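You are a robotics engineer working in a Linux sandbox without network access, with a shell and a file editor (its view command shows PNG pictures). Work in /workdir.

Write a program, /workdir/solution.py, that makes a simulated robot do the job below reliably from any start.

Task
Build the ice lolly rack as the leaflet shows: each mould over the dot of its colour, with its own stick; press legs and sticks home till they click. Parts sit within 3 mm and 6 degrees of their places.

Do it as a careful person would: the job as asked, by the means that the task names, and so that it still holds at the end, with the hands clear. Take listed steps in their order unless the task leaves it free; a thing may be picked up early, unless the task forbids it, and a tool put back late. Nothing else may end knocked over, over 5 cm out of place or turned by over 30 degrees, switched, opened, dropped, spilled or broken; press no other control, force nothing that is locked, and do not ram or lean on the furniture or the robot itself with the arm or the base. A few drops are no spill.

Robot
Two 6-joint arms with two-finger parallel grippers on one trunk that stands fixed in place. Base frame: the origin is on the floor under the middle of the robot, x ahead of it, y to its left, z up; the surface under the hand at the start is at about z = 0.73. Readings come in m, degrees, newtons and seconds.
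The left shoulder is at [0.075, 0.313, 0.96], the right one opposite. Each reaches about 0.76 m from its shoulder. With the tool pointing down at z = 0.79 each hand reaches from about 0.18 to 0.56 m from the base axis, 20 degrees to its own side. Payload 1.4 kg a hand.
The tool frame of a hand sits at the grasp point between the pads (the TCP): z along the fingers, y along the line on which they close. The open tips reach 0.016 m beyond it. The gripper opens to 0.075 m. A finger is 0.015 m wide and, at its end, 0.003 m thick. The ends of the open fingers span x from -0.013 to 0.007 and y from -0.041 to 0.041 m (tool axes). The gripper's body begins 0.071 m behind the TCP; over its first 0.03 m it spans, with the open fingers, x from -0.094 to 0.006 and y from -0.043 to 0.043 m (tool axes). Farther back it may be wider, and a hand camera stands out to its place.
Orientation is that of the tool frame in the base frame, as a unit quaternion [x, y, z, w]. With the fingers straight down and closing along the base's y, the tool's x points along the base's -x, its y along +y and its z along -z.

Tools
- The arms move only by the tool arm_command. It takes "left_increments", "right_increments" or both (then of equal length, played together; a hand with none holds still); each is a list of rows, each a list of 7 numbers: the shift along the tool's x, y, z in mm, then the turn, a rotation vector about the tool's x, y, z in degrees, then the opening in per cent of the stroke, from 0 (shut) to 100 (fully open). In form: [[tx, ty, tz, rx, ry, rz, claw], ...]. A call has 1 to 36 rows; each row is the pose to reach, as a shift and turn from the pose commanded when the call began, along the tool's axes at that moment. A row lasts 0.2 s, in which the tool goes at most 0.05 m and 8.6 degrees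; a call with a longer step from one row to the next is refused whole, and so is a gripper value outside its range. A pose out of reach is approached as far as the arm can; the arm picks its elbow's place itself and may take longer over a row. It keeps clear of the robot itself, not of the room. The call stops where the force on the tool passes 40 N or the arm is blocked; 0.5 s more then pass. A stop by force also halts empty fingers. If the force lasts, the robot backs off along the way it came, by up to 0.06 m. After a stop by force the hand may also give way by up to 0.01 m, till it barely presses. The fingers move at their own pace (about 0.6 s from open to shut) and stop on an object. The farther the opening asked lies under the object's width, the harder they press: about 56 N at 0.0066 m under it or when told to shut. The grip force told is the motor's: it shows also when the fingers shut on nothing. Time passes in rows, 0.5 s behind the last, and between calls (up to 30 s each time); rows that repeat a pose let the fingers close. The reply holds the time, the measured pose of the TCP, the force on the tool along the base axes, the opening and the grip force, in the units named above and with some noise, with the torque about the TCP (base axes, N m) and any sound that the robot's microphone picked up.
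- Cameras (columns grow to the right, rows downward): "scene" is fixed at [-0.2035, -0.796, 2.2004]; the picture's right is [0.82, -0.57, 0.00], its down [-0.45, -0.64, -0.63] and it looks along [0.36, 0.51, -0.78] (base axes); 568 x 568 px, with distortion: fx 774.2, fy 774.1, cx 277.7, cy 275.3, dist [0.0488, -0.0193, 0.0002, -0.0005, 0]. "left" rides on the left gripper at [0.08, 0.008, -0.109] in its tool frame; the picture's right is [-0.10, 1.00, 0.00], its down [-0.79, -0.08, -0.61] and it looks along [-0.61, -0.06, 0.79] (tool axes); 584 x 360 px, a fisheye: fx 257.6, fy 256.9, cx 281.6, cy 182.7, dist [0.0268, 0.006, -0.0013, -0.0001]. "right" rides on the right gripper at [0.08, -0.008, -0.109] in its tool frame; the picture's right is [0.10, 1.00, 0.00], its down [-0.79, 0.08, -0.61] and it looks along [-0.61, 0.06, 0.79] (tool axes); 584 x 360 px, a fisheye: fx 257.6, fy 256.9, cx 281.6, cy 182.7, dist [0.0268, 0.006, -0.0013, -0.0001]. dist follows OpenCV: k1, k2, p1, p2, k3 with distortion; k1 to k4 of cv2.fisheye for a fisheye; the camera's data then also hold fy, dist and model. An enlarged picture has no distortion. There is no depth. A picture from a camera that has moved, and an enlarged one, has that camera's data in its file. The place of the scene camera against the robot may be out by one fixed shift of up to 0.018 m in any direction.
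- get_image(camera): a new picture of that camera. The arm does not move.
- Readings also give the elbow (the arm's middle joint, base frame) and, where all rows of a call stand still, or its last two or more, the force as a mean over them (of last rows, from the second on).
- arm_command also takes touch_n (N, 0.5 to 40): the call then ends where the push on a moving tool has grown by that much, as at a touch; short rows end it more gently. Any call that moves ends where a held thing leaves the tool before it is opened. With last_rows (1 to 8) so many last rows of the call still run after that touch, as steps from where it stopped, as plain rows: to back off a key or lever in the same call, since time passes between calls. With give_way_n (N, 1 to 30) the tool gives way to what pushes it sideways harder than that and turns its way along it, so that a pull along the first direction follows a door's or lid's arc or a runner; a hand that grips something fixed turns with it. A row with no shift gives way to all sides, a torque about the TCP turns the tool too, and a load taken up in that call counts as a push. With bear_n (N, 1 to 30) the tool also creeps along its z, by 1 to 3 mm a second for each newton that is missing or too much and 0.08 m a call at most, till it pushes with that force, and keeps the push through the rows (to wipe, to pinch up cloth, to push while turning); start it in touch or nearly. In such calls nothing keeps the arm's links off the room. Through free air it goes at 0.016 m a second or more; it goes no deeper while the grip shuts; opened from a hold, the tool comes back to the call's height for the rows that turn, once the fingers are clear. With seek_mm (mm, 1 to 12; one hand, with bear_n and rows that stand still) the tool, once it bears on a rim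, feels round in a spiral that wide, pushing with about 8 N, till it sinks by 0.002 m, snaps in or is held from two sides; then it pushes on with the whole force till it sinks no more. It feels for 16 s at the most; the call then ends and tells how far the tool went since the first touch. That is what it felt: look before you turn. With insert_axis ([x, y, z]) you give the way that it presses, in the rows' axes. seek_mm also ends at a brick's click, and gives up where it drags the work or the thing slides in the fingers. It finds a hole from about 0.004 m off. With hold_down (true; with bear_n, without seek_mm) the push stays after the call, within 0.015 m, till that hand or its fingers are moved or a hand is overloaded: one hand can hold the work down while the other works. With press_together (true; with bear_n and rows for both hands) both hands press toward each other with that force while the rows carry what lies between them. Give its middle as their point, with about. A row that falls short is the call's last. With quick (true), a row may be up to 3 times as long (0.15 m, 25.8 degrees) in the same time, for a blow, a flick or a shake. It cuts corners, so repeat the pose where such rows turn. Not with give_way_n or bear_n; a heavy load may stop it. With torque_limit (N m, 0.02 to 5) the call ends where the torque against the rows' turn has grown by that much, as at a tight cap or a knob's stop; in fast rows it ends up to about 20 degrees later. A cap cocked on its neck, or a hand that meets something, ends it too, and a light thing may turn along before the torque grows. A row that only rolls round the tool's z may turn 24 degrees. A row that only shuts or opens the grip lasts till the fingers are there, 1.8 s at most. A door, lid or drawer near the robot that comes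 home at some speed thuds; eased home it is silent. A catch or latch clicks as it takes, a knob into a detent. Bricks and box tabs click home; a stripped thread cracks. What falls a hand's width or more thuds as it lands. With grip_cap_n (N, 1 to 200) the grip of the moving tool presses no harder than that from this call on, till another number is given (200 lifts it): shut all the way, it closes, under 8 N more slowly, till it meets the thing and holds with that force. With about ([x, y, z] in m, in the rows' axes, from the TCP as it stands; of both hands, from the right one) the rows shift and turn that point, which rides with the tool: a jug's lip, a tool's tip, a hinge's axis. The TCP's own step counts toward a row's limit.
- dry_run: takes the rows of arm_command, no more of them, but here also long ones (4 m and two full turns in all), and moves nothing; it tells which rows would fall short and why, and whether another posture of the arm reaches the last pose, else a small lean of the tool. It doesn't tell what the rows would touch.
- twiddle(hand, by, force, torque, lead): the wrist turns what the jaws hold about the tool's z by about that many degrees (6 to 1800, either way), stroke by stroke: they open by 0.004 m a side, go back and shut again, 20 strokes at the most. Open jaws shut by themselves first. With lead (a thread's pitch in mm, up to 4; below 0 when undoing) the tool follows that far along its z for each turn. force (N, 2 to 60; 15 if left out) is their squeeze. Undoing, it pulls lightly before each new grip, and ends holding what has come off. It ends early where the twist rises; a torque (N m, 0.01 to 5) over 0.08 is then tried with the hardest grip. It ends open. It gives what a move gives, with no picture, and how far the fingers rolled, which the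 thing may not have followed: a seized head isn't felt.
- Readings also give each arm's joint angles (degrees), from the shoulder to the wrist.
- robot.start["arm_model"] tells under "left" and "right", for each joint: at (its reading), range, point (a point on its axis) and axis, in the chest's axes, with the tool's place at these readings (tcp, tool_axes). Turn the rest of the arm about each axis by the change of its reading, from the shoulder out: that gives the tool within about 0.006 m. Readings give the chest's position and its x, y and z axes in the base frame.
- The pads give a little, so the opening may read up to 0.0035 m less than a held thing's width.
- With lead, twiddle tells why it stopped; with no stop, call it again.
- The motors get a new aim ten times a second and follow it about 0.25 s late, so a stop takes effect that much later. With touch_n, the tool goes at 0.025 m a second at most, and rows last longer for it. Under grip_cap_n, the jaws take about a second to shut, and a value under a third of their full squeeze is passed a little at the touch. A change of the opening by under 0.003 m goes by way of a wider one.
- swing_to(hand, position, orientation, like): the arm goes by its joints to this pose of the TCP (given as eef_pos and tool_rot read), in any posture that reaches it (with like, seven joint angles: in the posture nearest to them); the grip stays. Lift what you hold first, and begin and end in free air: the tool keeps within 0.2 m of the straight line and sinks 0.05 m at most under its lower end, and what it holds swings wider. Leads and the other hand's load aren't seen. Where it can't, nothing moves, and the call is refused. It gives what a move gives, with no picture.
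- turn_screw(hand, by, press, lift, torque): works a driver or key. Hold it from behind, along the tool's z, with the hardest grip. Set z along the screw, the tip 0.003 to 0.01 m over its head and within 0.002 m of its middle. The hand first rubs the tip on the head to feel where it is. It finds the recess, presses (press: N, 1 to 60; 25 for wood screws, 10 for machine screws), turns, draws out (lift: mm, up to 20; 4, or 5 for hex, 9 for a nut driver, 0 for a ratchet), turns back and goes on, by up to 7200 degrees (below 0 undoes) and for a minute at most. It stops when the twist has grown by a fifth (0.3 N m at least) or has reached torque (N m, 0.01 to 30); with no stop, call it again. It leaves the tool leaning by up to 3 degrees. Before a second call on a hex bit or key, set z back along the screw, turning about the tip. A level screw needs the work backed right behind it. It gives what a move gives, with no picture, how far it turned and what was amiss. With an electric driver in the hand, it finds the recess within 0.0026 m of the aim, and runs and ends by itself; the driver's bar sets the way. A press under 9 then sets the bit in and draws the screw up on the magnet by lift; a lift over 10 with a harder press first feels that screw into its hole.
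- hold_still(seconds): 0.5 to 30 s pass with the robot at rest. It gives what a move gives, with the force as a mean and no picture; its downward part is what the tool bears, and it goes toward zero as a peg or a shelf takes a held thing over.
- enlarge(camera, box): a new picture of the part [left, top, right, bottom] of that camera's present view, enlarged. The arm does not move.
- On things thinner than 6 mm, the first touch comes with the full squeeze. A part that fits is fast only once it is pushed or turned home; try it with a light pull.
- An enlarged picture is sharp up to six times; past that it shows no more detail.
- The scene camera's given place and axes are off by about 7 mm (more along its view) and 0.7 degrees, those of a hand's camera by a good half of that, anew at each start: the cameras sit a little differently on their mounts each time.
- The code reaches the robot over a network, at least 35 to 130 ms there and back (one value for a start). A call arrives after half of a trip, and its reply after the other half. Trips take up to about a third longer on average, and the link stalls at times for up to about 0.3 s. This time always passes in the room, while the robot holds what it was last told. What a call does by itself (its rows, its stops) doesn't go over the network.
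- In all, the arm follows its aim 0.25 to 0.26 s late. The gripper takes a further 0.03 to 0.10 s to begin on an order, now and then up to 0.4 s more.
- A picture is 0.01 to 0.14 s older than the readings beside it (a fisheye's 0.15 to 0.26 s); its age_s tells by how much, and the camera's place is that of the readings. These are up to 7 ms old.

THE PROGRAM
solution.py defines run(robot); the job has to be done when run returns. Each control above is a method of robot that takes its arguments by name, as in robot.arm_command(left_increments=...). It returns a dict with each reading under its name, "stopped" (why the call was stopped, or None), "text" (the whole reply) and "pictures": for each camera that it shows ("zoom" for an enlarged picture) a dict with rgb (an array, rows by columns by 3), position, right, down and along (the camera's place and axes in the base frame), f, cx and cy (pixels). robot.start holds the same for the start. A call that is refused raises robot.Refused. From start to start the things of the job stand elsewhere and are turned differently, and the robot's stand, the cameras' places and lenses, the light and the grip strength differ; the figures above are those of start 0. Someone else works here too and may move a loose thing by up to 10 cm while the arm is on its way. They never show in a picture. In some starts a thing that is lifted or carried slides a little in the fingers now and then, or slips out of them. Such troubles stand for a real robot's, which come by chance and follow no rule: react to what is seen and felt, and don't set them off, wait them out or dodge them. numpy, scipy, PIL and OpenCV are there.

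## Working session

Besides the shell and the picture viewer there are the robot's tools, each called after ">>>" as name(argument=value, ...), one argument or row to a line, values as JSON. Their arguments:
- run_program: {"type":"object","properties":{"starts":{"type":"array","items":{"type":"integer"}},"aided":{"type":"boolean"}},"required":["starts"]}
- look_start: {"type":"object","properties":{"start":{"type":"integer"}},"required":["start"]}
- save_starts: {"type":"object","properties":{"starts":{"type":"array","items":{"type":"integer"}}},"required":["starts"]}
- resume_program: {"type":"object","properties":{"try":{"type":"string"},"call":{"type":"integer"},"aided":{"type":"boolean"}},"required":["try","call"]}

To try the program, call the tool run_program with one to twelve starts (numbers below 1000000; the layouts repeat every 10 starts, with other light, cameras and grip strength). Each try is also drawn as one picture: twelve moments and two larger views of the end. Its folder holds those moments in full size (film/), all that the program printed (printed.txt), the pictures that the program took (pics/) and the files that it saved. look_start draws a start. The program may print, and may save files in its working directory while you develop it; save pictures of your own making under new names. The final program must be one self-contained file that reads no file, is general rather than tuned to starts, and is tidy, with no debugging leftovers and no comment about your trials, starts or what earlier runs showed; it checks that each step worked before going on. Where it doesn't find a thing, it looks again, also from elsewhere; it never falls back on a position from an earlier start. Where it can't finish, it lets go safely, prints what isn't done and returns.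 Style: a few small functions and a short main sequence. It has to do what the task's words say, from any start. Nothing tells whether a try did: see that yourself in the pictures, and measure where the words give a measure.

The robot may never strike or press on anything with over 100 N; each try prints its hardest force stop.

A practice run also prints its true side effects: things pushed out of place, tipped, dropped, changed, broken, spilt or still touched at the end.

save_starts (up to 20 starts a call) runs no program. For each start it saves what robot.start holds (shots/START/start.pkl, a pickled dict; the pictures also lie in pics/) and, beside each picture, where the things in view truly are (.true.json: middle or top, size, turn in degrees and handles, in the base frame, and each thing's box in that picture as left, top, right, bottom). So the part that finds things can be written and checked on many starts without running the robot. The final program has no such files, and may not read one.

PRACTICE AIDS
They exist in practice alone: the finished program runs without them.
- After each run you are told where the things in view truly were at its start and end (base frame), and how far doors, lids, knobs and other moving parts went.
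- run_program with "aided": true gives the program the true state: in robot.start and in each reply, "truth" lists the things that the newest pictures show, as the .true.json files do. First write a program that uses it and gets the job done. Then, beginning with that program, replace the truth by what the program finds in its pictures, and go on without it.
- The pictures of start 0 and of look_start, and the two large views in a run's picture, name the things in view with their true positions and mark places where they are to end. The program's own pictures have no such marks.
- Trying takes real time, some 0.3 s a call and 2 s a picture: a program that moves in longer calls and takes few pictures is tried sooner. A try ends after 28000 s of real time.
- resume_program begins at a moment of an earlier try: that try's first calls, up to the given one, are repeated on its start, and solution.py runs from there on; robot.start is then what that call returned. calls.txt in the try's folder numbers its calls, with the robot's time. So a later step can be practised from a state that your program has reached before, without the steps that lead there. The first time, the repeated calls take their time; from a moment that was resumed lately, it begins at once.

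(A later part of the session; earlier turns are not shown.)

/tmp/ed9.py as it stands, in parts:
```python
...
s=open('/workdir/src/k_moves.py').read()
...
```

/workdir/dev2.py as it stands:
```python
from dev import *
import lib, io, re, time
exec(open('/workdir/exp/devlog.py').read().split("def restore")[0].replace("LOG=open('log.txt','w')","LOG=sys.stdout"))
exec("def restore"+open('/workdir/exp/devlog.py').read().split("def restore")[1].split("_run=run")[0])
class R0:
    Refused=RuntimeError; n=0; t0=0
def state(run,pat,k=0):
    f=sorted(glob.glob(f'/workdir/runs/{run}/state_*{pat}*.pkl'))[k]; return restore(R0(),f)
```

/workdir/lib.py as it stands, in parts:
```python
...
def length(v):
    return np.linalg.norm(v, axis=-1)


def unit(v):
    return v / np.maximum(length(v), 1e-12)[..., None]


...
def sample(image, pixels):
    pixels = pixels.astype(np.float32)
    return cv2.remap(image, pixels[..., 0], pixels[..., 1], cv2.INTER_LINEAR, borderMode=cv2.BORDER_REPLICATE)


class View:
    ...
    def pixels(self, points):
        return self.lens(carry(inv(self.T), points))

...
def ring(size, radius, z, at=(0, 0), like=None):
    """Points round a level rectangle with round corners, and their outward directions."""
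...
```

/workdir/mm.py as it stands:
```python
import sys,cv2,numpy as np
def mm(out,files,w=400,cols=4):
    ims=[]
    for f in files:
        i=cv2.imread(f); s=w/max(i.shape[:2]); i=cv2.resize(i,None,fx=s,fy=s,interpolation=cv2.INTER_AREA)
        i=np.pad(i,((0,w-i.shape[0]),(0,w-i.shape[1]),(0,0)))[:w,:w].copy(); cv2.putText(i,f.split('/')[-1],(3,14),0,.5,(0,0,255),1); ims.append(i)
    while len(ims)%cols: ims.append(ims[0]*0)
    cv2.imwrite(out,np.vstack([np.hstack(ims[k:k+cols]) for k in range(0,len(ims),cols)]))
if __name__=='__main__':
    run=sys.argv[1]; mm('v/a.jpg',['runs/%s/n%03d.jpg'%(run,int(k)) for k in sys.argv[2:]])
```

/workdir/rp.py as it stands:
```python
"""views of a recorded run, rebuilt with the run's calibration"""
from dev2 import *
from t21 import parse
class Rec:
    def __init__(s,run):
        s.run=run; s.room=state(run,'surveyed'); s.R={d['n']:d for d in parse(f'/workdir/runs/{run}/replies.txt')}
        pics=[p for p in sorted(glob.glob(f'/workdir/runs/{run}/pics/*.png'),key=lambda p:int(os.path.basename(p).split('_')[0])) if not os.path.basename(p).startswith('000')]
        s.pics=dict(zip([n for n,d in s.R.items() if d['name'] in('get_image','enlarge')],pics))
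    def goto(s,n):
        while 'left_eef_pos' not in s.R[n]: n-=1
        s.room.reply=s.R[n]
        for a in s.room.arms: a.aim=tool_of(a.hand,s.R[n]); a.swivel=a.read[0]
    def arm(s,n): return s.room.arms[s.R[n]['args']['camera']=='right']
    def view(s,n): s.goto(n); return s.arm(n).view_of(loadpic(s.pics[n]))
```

```bash
cd /workdir; cat src/e_fit.py src/b_view.py; sed -n 1,127p src/c_shape.py
```

```text
# ---------------------------------------------------------------- fitting shapes to pictures

def outline(view, shape, T, things=()):
    """The shape's edge points in this picture (in the room, in pixels, their normals) and how many more are covered."""
    eye = view.T[:3, 3]
    points, along, out = shape.edges(carry(inv(T), eye))
    points = carry(T, points)
    keep = view.shows(points, view.pixels(points))
    covered = hidden(things, eye, points[keep])
    keep[keep] = ~covered
    points, along, out = points[keep], along[keep] @ T[:3, :3].T, out[keep] @ T[:3, :3].T
    pixels = view.pixels(points)
    normal = unit(view.pixels(points + 1e-4 * along) - pixels)[:, ::-1] * (1, -1)
    normal *= np.sign(((view.pixels(points + 1e-4 * out) - pixels) * normal).sum(1, keepdims=True))
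    return points, pixels, normal, covered.sum()


def nearest_edges(view, look, pixels, normal, reach):
    """How far along each normal the picture has an edge with that look on its inner side, and if it has one."""
    steps = np.arange(-reach - 2, reach + 3)
    line = pixels[:, None] + steps[:, None] * normal[:, None]
    rgb, like = sample(view.smooth, line), sample(view.likeness(look), line)
    slope = np.linalg.norm(rgb[:, 3:-1] - rgb[:, 1:-3], axis=2)
    drop = (like[:, :-4] - like[:, 4:]).clip(0)
    if look == "grey":
        drop += 0.3 * like[:, :-4] * ramp(slope, 5, 20)
    score = np.sqrt(slope) * drop * np.exp(-0.7 * (steps[2:-2] / reach) ** 2)
    peak = (slope[:, 1:-1] >= slope[:, :-2]) & (slope[:, 1:-1] > slope[:, 2:])
    k, i = np.argmax(score[:, 1:-1] * peak, 1) + 1, np.arange(len(pixels))
    before, top, after = slope[i, k - 1], slope[i, k], slope[i, k + 1]
    offset = k - reach + 0.5 * (after - before) / np.maximum(2 * top - before - after, 1e-3)
    return offset, peak[i, k - 1] & (top > 5) & (drop[i, k] > 0.08)


class Match(NamedTuple):
    """A pose, the share of the outline that pictures show there, its covariance in mm and degrees, and the pictures' shifts."""
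    pose: np.ndarray
    score: float
    doubt: np.ndarray = np.eye(6) * 1e4
    shifts: np.ndarray = ()

    def blur(self, points):
        """How unsure the worst of some points in the room is."""
        moves = (carry(self.pose @ SMALL_STEPS @ inv(self.pose), points) - points) / 0.01
        return np.sqrt(np.einsum("ipk,ij,jpk->p", moves, self.doubt, moves).max())


SMALL_STEPS = np.array([nudge(step) for step in 0.01 * np.eye(6)])
CAMERA_DOUBT, OUTLINE_DOUBT = 0.0006, 0.0007


def fit(shape, look, T, views, spread, reach=0.006, things=()):
    """Move the pose T till the shape's outline lies on the edges in the pictures, each of which may shift a little.

    spread is how far it may be off: mm and degrees along and about its own axes, or a covariance.
    """
    scales = np.array([view.f[0] / length(carry(T, shape.middle) - view.T[:3, 3]) for view in views])
    prior = block_diag(inv(np.diag(np.square(spread, dtype=float)) if np.ndim(spread) == 1 else spread),
                       np.diag(np.repeat(CAMERA_DOUBT * scales, 2) ** -2))
    start, shifts = T, np.zeros((len(views), 2))
    for width in (reach, reach, reach / 2, reach / 2, reach / 4, reach / 4, 0, 0):
        rows, seen, met = [], 0, 0
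        for view, scale, shift, which in zip(views, scales, shifts, np.eye(len(views))):
            points, pixels, normal, covered = outline(view, shape, T, things)
            seen += len(points) + (0.02 if shape.rim else 0.2) * covered
            if len(points) < 10:
                continue
            span = int(np.clip(max(width, 2 * OUTLINE_DOUBT) * scale, 3, 60))
            offset, found = nearest_edges(view, look, pixels + shift, normal, span)
            slope = ((view.pixels(carry(T @ SMALL_STEPS @ inv(T), points)) - pixels) * normal).sum(2).T / 0.01
            noise = np.full(len(offset), max(span / 4, 0.6))
            rows.append(np.c_[slope, np.kron(which, normal), offset, noise][found])
            met += (found & (np.abs(offset) < max(1.0, OUTLINE_DOUBT * scale))).sum()
        if sum(map(len, rows)) < 10:
            return Match(start, 0.0)
        J, miss, noise = np.split(np.vstack(rows), [-2, -1], axis=1)
        drift, step = np.r_[step_of(inv(start) @ T), shifts.ravel()], np.zeros(len(prior))
        for _ in range(5):
            weight = 0.15 / (noise ** 2 + (miss - J @ step[:, None]) ** 2)
            doubt = inv(J.T @ (J * weight) + prior)
            step = doubt @ ((J * weight * miss).sum(0) - prior @ drift)
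        T, shifts = T @ nudge(step[:6]), shifts + step[6:].reshape(-1, 2)
    return Match(T, met / seen, doubt[:6, :6], shifts)


def evidence(look, views, grid):
    """How much each point of a grid has that look, on average over the pictures that show it."""
    flat = grid.reshape(grid.shape[0], -1, 3)
    total, count = 0, 0.2
    for view in views:
        pixels = view.pixels(flat)
        shown = view.shows(flat, pixels)
        total, count = total + shown * sample(view.likeness(look), pixels), count + shown
    return (total / count).reshape(grid.shape[:3])


def lattice(low, high, cell):
    return np.stack(np.meshgrid(*(np.arange(a, b + cell / 2, cell) for a, b in zip(low, high)), indexing="ij"), -1)


def hot_spots(look, views, low, high, count):
    """The places in a box round which most has that look."""
    grid = lattice(low, high, 0.008)
    volume = evidence(look, views, grid) ** 3
    heat = ndimage.gaussian_filter(volume, 1) - ndimage.gaussian_filter(volume, (4, 4, 1))
    peaks = (heat == ndimage.maximum_filter(heat, 9)) & (heat > 0.003)
    if len(grid) > 20:
        peaks[[0, -1]] = False
    return grid[peaks][np.argsort(-heat[peaks])[:count]]


def guesses(shape, look, views, turns, low, high, count, things=(), cell=0.005):
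    """The poses, with the shape's middle in a box and one of the turns, that suit the pictures best."""
    if shape.rim:
        points, out = (column[thinned(shape.rim[0], 0.014)] for column in shape.rim)
    else:
        points, out = shape.skin(shape.radius / 5)
    halo = points + 0.006 * out
    probes = np.vstack([points - 0.003 * out, halo if shape.rim else halo[shape.distance(halo) > 0.004]])
    weights = np.where(np.arange(len(probes)) < len(points), 1 / len(points), -0.7 / (len(probes) - len(points)))
    turns = turns @ pose(-shape.middle)
    offsets = np.rint(carry(turns, probes) / cell).astype(int)
    before, after = offsets.min((0, 1)).clip(None, 0), offsets.max((0, 1)).clip(0)
    spots = lattice((0, 0, 0), np.rint(np.subtract(high, low) / cell), 1).reshape(-1, 3).astype(int)
    volume = evidence(look, views, lattice(before, spots[-1] + after, 1) * cell + low).astype(np.float32)
    stride = np.array(volume.strides) // volume.itemsize
    volume, index = volume.ravel(), (spots - before) @ stride
    keep = np.argsort(-ndimage.uniform_filter(volume[index].reshape(spots[-1] + 1), 3).ravel())
    keep = keep if shape.rim else keep[:int(4e7 / offsets[..., 0].size)]
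    spots, index = spots[keep], index[keep]
    scores = np.array([weights.astype(np.float32) @ volume[index + steps[:, None]] for steps in offsets @ stride])
    best = np.unravel_index(np.argsort(-scores.ravel())[:4000], scores.shape)
    poses, found = shifted(turns[best[0]], spots[best[1]] * cell + low), []
    if things:
        hover = clearance(carry_balls(poses, shape.balls), things, most=0.01)
        poses = poses[(hover > -0.0085) & (hover < 0.008)]
    while len(poses) and len(found) < count:
        found.append(poses[0])
        marks = carry(poses, shape.solids[0].box)
        apart = [length(marks[:, order] - marks[0]).max(1) for order in (range(8), (6, 7, 4, 5, 2, 3, 0, 1))]
        poses = poses[np.minimum(*apart) > 0.018]
    return found


def best_fit(shape, look, starts, views, spread, things=(), reaches=(0.008,), enough=0.9):
    """The best of the fits from several first guesses."""
    best = Match(None, -1.0)
    for T in starts:
        for reach in reaches:
            best = better(best, fit(shape, look, T, views, spread, reach, things))
            if best.score > enough:
                return best
    return best


def better(first, second):
    return second if second.score > first.score else first


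# ---------------------------------------------------------------- pictures

OCTAGON = spin(2, np.arange(0, 360, 45))[:, :2, 0]


def camera_of(picture):
    u, _, vt = np.linalg.svd(np.array([picture[k] for k in ("right", "down", "along")]).T)
    return pose(picture["position"], u @ vt)


def sample(image, pixels):
    pixels = pixels.astype(np.float32)
    return cv2.remap(image, pixels[..., 0], pixels[..., 1], cv2.INTER_LINEAR, borderMode=cv2.BORDER_REPLICATE)


class View:
    """A picture with its lens, the pose of its camera, and the depth of the robot's own body in it."""

    def __init__(self, picture, T, balls=(), white=230):
        self.rgb, self.T, self.white, self.maps = picture["rgb"], T, white, {}
        self.size = np.array(self.rgb.shape[1::-1])
        self.f = np.array([picture["f"], picture.get("fy", picture["f"])])
        self.centre = np.array([picture["cx"], picture["cy"]])
        self.dist = picture["dist"] if picture.get("model") == "fisheye" else None
        self.smooth = cv2.GaussianBlur(self.rgb.astype(np.float32), (0, 0), 0.8)
        self.depth = self.depth_of(balls)

    def depth_of(self, balls):
        depth, balls = np.full(self.size[::-1], 9, np.float32), carry_balls(inv(self.T), np.reshape(balls, (-1, 4)))
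        for ball in balls[np.argsort(-length(balls[:, :3]))]:
            across = unit(np.cross(ball[:3], (1, 0.01, 0)))
            rim = ball[:3] + (1.3 * ball[3] + 0.002) * OCTAGON @ [across, np.cross(unit(ball[:3]), across)]
            if rim[:, 2].min() > 0.015:
                cv2.fillConvexPoly(depth, np.rint(self.lens(rim)).astype(np.int32), float(length(ball[:3]) - 0.015))
        return depth

    def lens(self, p):
        """Pixels of points given in the camera's frame."""
        if self.dist is None:
            return p[..., :2] / np.maximum(p[..., 2:], 1e-4) * self.f + self.centre
        k, r = self.dist, np.maximum(np.hypot(p[..., 0], p[..., 1]), 1e-9)
        t = np.minimum(np.arctan2(r, p[..., 2]), 1.7)
        s = t * t
        return p[..., :2] * (t * (1 + s * (k[0] + s * (k[1] + s * (k[2] + s * k[3])))) / r)[..., None] * self.f + self.centre

    def pixels(self, points):
        return self.lens(carry(inv(self.T), points))

    def shows(self, points, pixels):
        """Which points lie in the picture and not behind the robot."""
        held = pixels.clip(4, self.size - 5)
        column, row = np.moveaxis(held.astype(int), -1, 0)
        return (held == pixels).all(-1) & (length(points - self.T[:3, 3]) < self.depth[row, column])

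    def without(self, things, but=None):
        """This picture with the things blotted out, but for pixels with a certain look."""
        view, mask = copy.copy(self), np.zeros(self.depth.shape, np.uint8)
        for T, shape in things:
            for solid in shape.solids:
                corners = carry(inv(self.T) @ T, solid.corners)
                corners = corners[corners[:, 2] > 0.2 * length(corners)]
                if len(corners):
                    cv2.fillConvexPoly(mask, cv2.convexHull(np.rint(self.lens(corners)).astype(np.int32)), 1)
        view.depth = np.where(mask & (self.likeness(but) < 0.4 if but else 1), 0, self.depth)
        return view

    def likeness(self, look):
        """How much each pixel looks like that colour or material, from 0 to 1."""
        if look not in self.maps:
            self.maps.clear()
            self.maps[look] = likeness(self.smooth / self.white, look).astype(np.float32)
        return self.maps[look]


def ramp(value, low, high):
    return ((value - low) / (high - low)).clip(0, 1)


def likeness(rgb, look):
    if look == "white":
        return rgb.min(2).clip(0, 1)
    hue, saturation, value = cv2.split(cv2.cvtColor(rgb, cv2.COLOR_RGB2HSV))
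    if look == "grey":
        return ramp(saturation, 0.36, 0.08) * ramp(value, 1.4, 0.5) * ramp(value, 0.04, 0.1)
    dull, lowest, highest = COLOURS[look]
    hue = (hue - lowest[0] + 180) % 360 + lowest[0] - 180
    low, high = (np.interp(saturation, (0.3, 0.52, 0.7, 1), bound) for bound in (lowest, highest))
    return ramp(np.minimum(hue - low, high - hue), -2, 1) * ramp(saturation, 0.7 * dull, 1.2 * dull) * ramp(value, 0.03, 0.08)


# The least saturation of each colour, and its lowest and highest hue at the saturations 0.3, 0.52, 0.7 and 1.
COLOURS = {"red": (0.3, (-14, -12, -10, -8), (8, 13, 12, 6)), "orange": (0.28, (14, 16, 15, 9), (24, 24, 32, 29)),
           "yellow": (0.36, (44, 37, 35, 33), (62, 60, 58, 55)), "green": (0.2, (62, 66, 80, 90), (150, 150, 150, 150)),
           "blue": (0.3, (216, 213, 212, 212), (250, 242, 242, 242)), "purple": (0.17, (256, 254, 254, 254), (345, 310, 300, 300))}


# ---------------------------------------------------------------- shapes (sizes in mm, frames in m)

BEVELS = unit(np.array([(x, y, z) for x in (-1, 0, 1) for y in (-1, 0, 1) for z in (-1, 0, 1) if x or y or z], float))


def ring(size, radius, z, at=(0, 0), like=None):
    """Points round a level rectangle with round corners, and their outward directions."""
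    counts = [int(np.clip((s - 2 * radius) / (2.0 if s < 100 else 4.0), 2, 80)) for s in like or size]
    points, outward = [], []
    for k in range(4):
        out, along = np.rint(spin(2, 90 * k)[:3, :2].T)
        reach, half, n = size[k % 2] / 2, size[1 - k % 2] / 2 - radius, counts[1 - k % 2]
        for s in (np.arange(n) + 0.5) / n * 2 - 1:
            points.append(out * reach + along * half * s)
            outward.append(out)
        for a in np.radians([0, 22.5, 45, 67.5, 90]):
            outward.append(out * np.cos(a) + along * np.sin(a))
            points.append(out * (reach - radius) + along * half + outward[-1] * radius)
    return (np.array(points) + (*at, z)) / 1000, np.array(outward)


class Block:
    """A convex solid between two level rectangles with round corners."""

    def __init__(self, z0, z1, size, top=None, radius=0.5, at=(0, 0)):
        self.low, self.out = ring(size, radius, z0, at)
        self.high = ring(top or size, radius, z1, at, like=size)[0]
        self.along = np.cross(Z, self.out)
        self.side = unit(np.cross(self.along, self.high - self.low))
        self.corners = np.vstack([self.low, self.high])
        self.normals = np.unique(np.vstack([self.side, BEVELS]).round(4), axis=0)
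        self.offsets = (self.corners @ self.normals.T).max(0)
        self.box = np.array([(x, y, z) for x in (0, 1) for y in (0, 1) for z in (0, 1)]) \
            * np.ptp(self.corners, axis=0) + self.corners.min(0)

    def distance(self, points):
        return (points @ self.normals.T - self.offsets).max(-1)

    def crossed(self, eye, points, grow=0.0, beyond=1.0):
        """Which of the lines from the eye to the points (or so many times as far) pass through the solid."""
        start = (self.offsets + grow - self.normals @ eye)[:, None]
        rate = self.normals @ (points - eye).T
        t = start / np.where(np.abs(rate) < 1e-12, 1e-12, rate)
        return np.where(rate < 0, t, 0).max(0) < np.minimum(np.where(rate >= 0, t, beyond).min(0), beyond)

    def edges(self, eye):
        """Points on the outline seen from the eye, with the outline's direction and its outward side."""
        facing = ((eye - self.low) * self.side).sum(1) > 0
        found = []
        for rim, up in ((self.high, Z), (self.low, -Z)):
            pick = facing != ((eye - rim[0]) @ up > 0)
            found.append((rim[pick], self.along[pick], self.side[pick] + up))
        count = int((self.high[0, 2] - self.low[0, 2]) / 0.002)
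        share = (np.arange(count) + 0.5)[:, None] / max(1, count)
        for i in np.flatnonzero(facing != np.roll(facing, 1)):
            rise = self.high[i] - self.low[i]
            found.append((self.low[i] + share * rise, share * 0 + unit(rise), share * 0 + self.side[i] + self.side[i - 1]))
        return [np.vstack(column) for column in zip(*found)]

    def skin(self):
        """Points on the solid's sides, with their outward directions."""
        count = int((self.high[0, 2] - self.low[0, 2]) / 0.007) + 2
        return np.linspace(self.low, self.high, count).reshape(-1, 3), np.tile(self.out, (count, 1))


def box(x, y, z):
    return Block(*z, (x[1] - x[0], y[1] - y[0]), at=(np.mean(x), np.mean(y)))


def thinned(points, spacing):
    """The indices of one point in each cell of a grid."""
    return np.unique(np.rint(points / spacing), axis=0, return_index=True)[1]


class Shape:
    """A thing made of solids. If it has rims, those of its top face are what is looked for in pictures from above."""

    def __init__(self, solids, rims=(), holes=()):
        self.solids = solids
        self.corners = np.vstack([s.corners for s in solids])
        self.middle = (self.corners.min(0) + self.corners.max(0)) / 2
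        self.radius = length(self.corners - self.middle).max()
        points = self.skin(0.0001)[0]
        points = points[np.argsort(-length(points[:, :2]))]
        self.balls = np.insert(points[thinned(points, 0.007)], 3, 0, axis=1)
        self.rim = [np.vstack(column) for column in zip(*(list(rims) + [(p, -n) for p, n in holes]))]

    def points(self, T, wider=0.0):
        """Points on the skin of the shape at the pose T, or so much farther out."""
        points = self.balls[:, :3]
        return carry(T, points + wider * unit(points - self.middle))

    def distance(self, points):
        return np.min([solid.distance(points) for solid in self.solids], 0)

    def skin(self, spacing):
        points, out = (np.vstack(column) for column in zip(*(solid.skin() for solid in self.solids)))
        keep = thinned(points, spacing)
        return points[keep], out[keep]

    def edges(self, eye):
        if self.rim and eye[2] > self.middle[2]:
            points, out = self.rim
            keep = eye[2] - points[:, 2] > 0.12 * length(eye - points)
            return points[keep], np.cross(Z, out[keep]), out[keep]
        found = []
        for solid in self.solids:
            points, along, out = solid.edges(eye)
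            free = np.ones(len(points), bool)
            for other in self.solids:
                if other is not solid:
                    free &= ~other.crossed(eye, points, 0.0003, 9)
            found.append((points[free], along[free], out[free]))
        return [np.vstack(column) for column in zip(*found)]


def solids_near(things, low, high):
    """The solids of the things, a list of (pose, shape), that reach into a box; each with its own box."""
    for T, shape in things:
        for solid in shape.solids:
            corners = carry(T, solid.box)
            if (corners.min(0) < high).all() and (corners.max(0) > low).all():
                yield inv(T), solid, corners.min(0), corners.max(0)
```

```bash
cd /workdir; cat > t94.py <<'EOF'
from rp import *
from mm import mm
def rim(size,r,z,at): 
    P=ring(size,r,z,at)[0]; return np.vstack([np.linspace(a,b,3) for a,b in zip(P,np.roll(P,1,0))])
def crop(v,mid,half,curves,out,n=500):
    # virtual pinhole view aimed at mid
    eye=v.T[:3,3]; z=unit(mid-eye); x=unit(np.cross(z,[1,0,0.01])); y=np.cross(z,x); d=length(mid-eye)
    g=(np.arange(n)-n/2)/(n/2)*half; P=mid+g[None,:,None]*x+g[:,None,None]*y
    im=sample(v.rgb,v.pixels(P)).copy()
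    for C,col in curves:
        r=C-eye; u=(r@x)/(r@z)*d/half*n/2+n/2; w=(r@y)/(r@z)*d/half*n/2+n/2
        for a,b in zip(u,w):
            if abs(a)<3000 and abs(b)<3000: cv2.circle(im,(int(a),int(b)),1,col,-1)
    cv2.imwrite(out,im[...,::-1]); return out
curves=[(rim((386,250),14,31,(12,602)),(255,0,255)),(rim((360,226),14,-28,(12,602)),(0,255,255))]
if __name__=='__main__':
    ims=[]; mid=np.array([.17,.49,.01])
    for run in sys.argv[1:]:
        r=Rec(run); ns=[n for n in r.pics if n<146 and r.R[n]['args']['camera']=='left']
        vs=[(n,r.view(n)) for n in ns[-10:]]
        n,v=min(vs,key=lambda nv:length(nv[1].T[:2,3]-mid[:2]))
        print(run,n,v.T[:3,3]); ims.append(crop(v,mid,.09,curves,'v/k%s.jpg'%run[-3:]))
    mm('v/a.jpg',ims,400,5)
EOF
OMP_NUM_THREADS=1 python3 t94.py 029_start10{0,1,2,3,4,5,6,7,8,9}
```

```text
029_start100 71 [0.15 0.37 0.28]
029_start101 69 [0.12 0.42 0.28]
029_start102 68 [0.17 0.37 0.29]
029_start103 67 [0.14 0.36 0.3 ]
029_start104 68 [0.09 0.44 0.28]
029_start105 68 [0.18 0.38 0.28]
029_start106 69 [0.15 0.37 0.3 ]
029_start107 69 [0.18 0.37 0.3 ]
029_start108 71 [0.12 0.44 0.28]
029_start109 68 [0.2  0.41 0.28]
```

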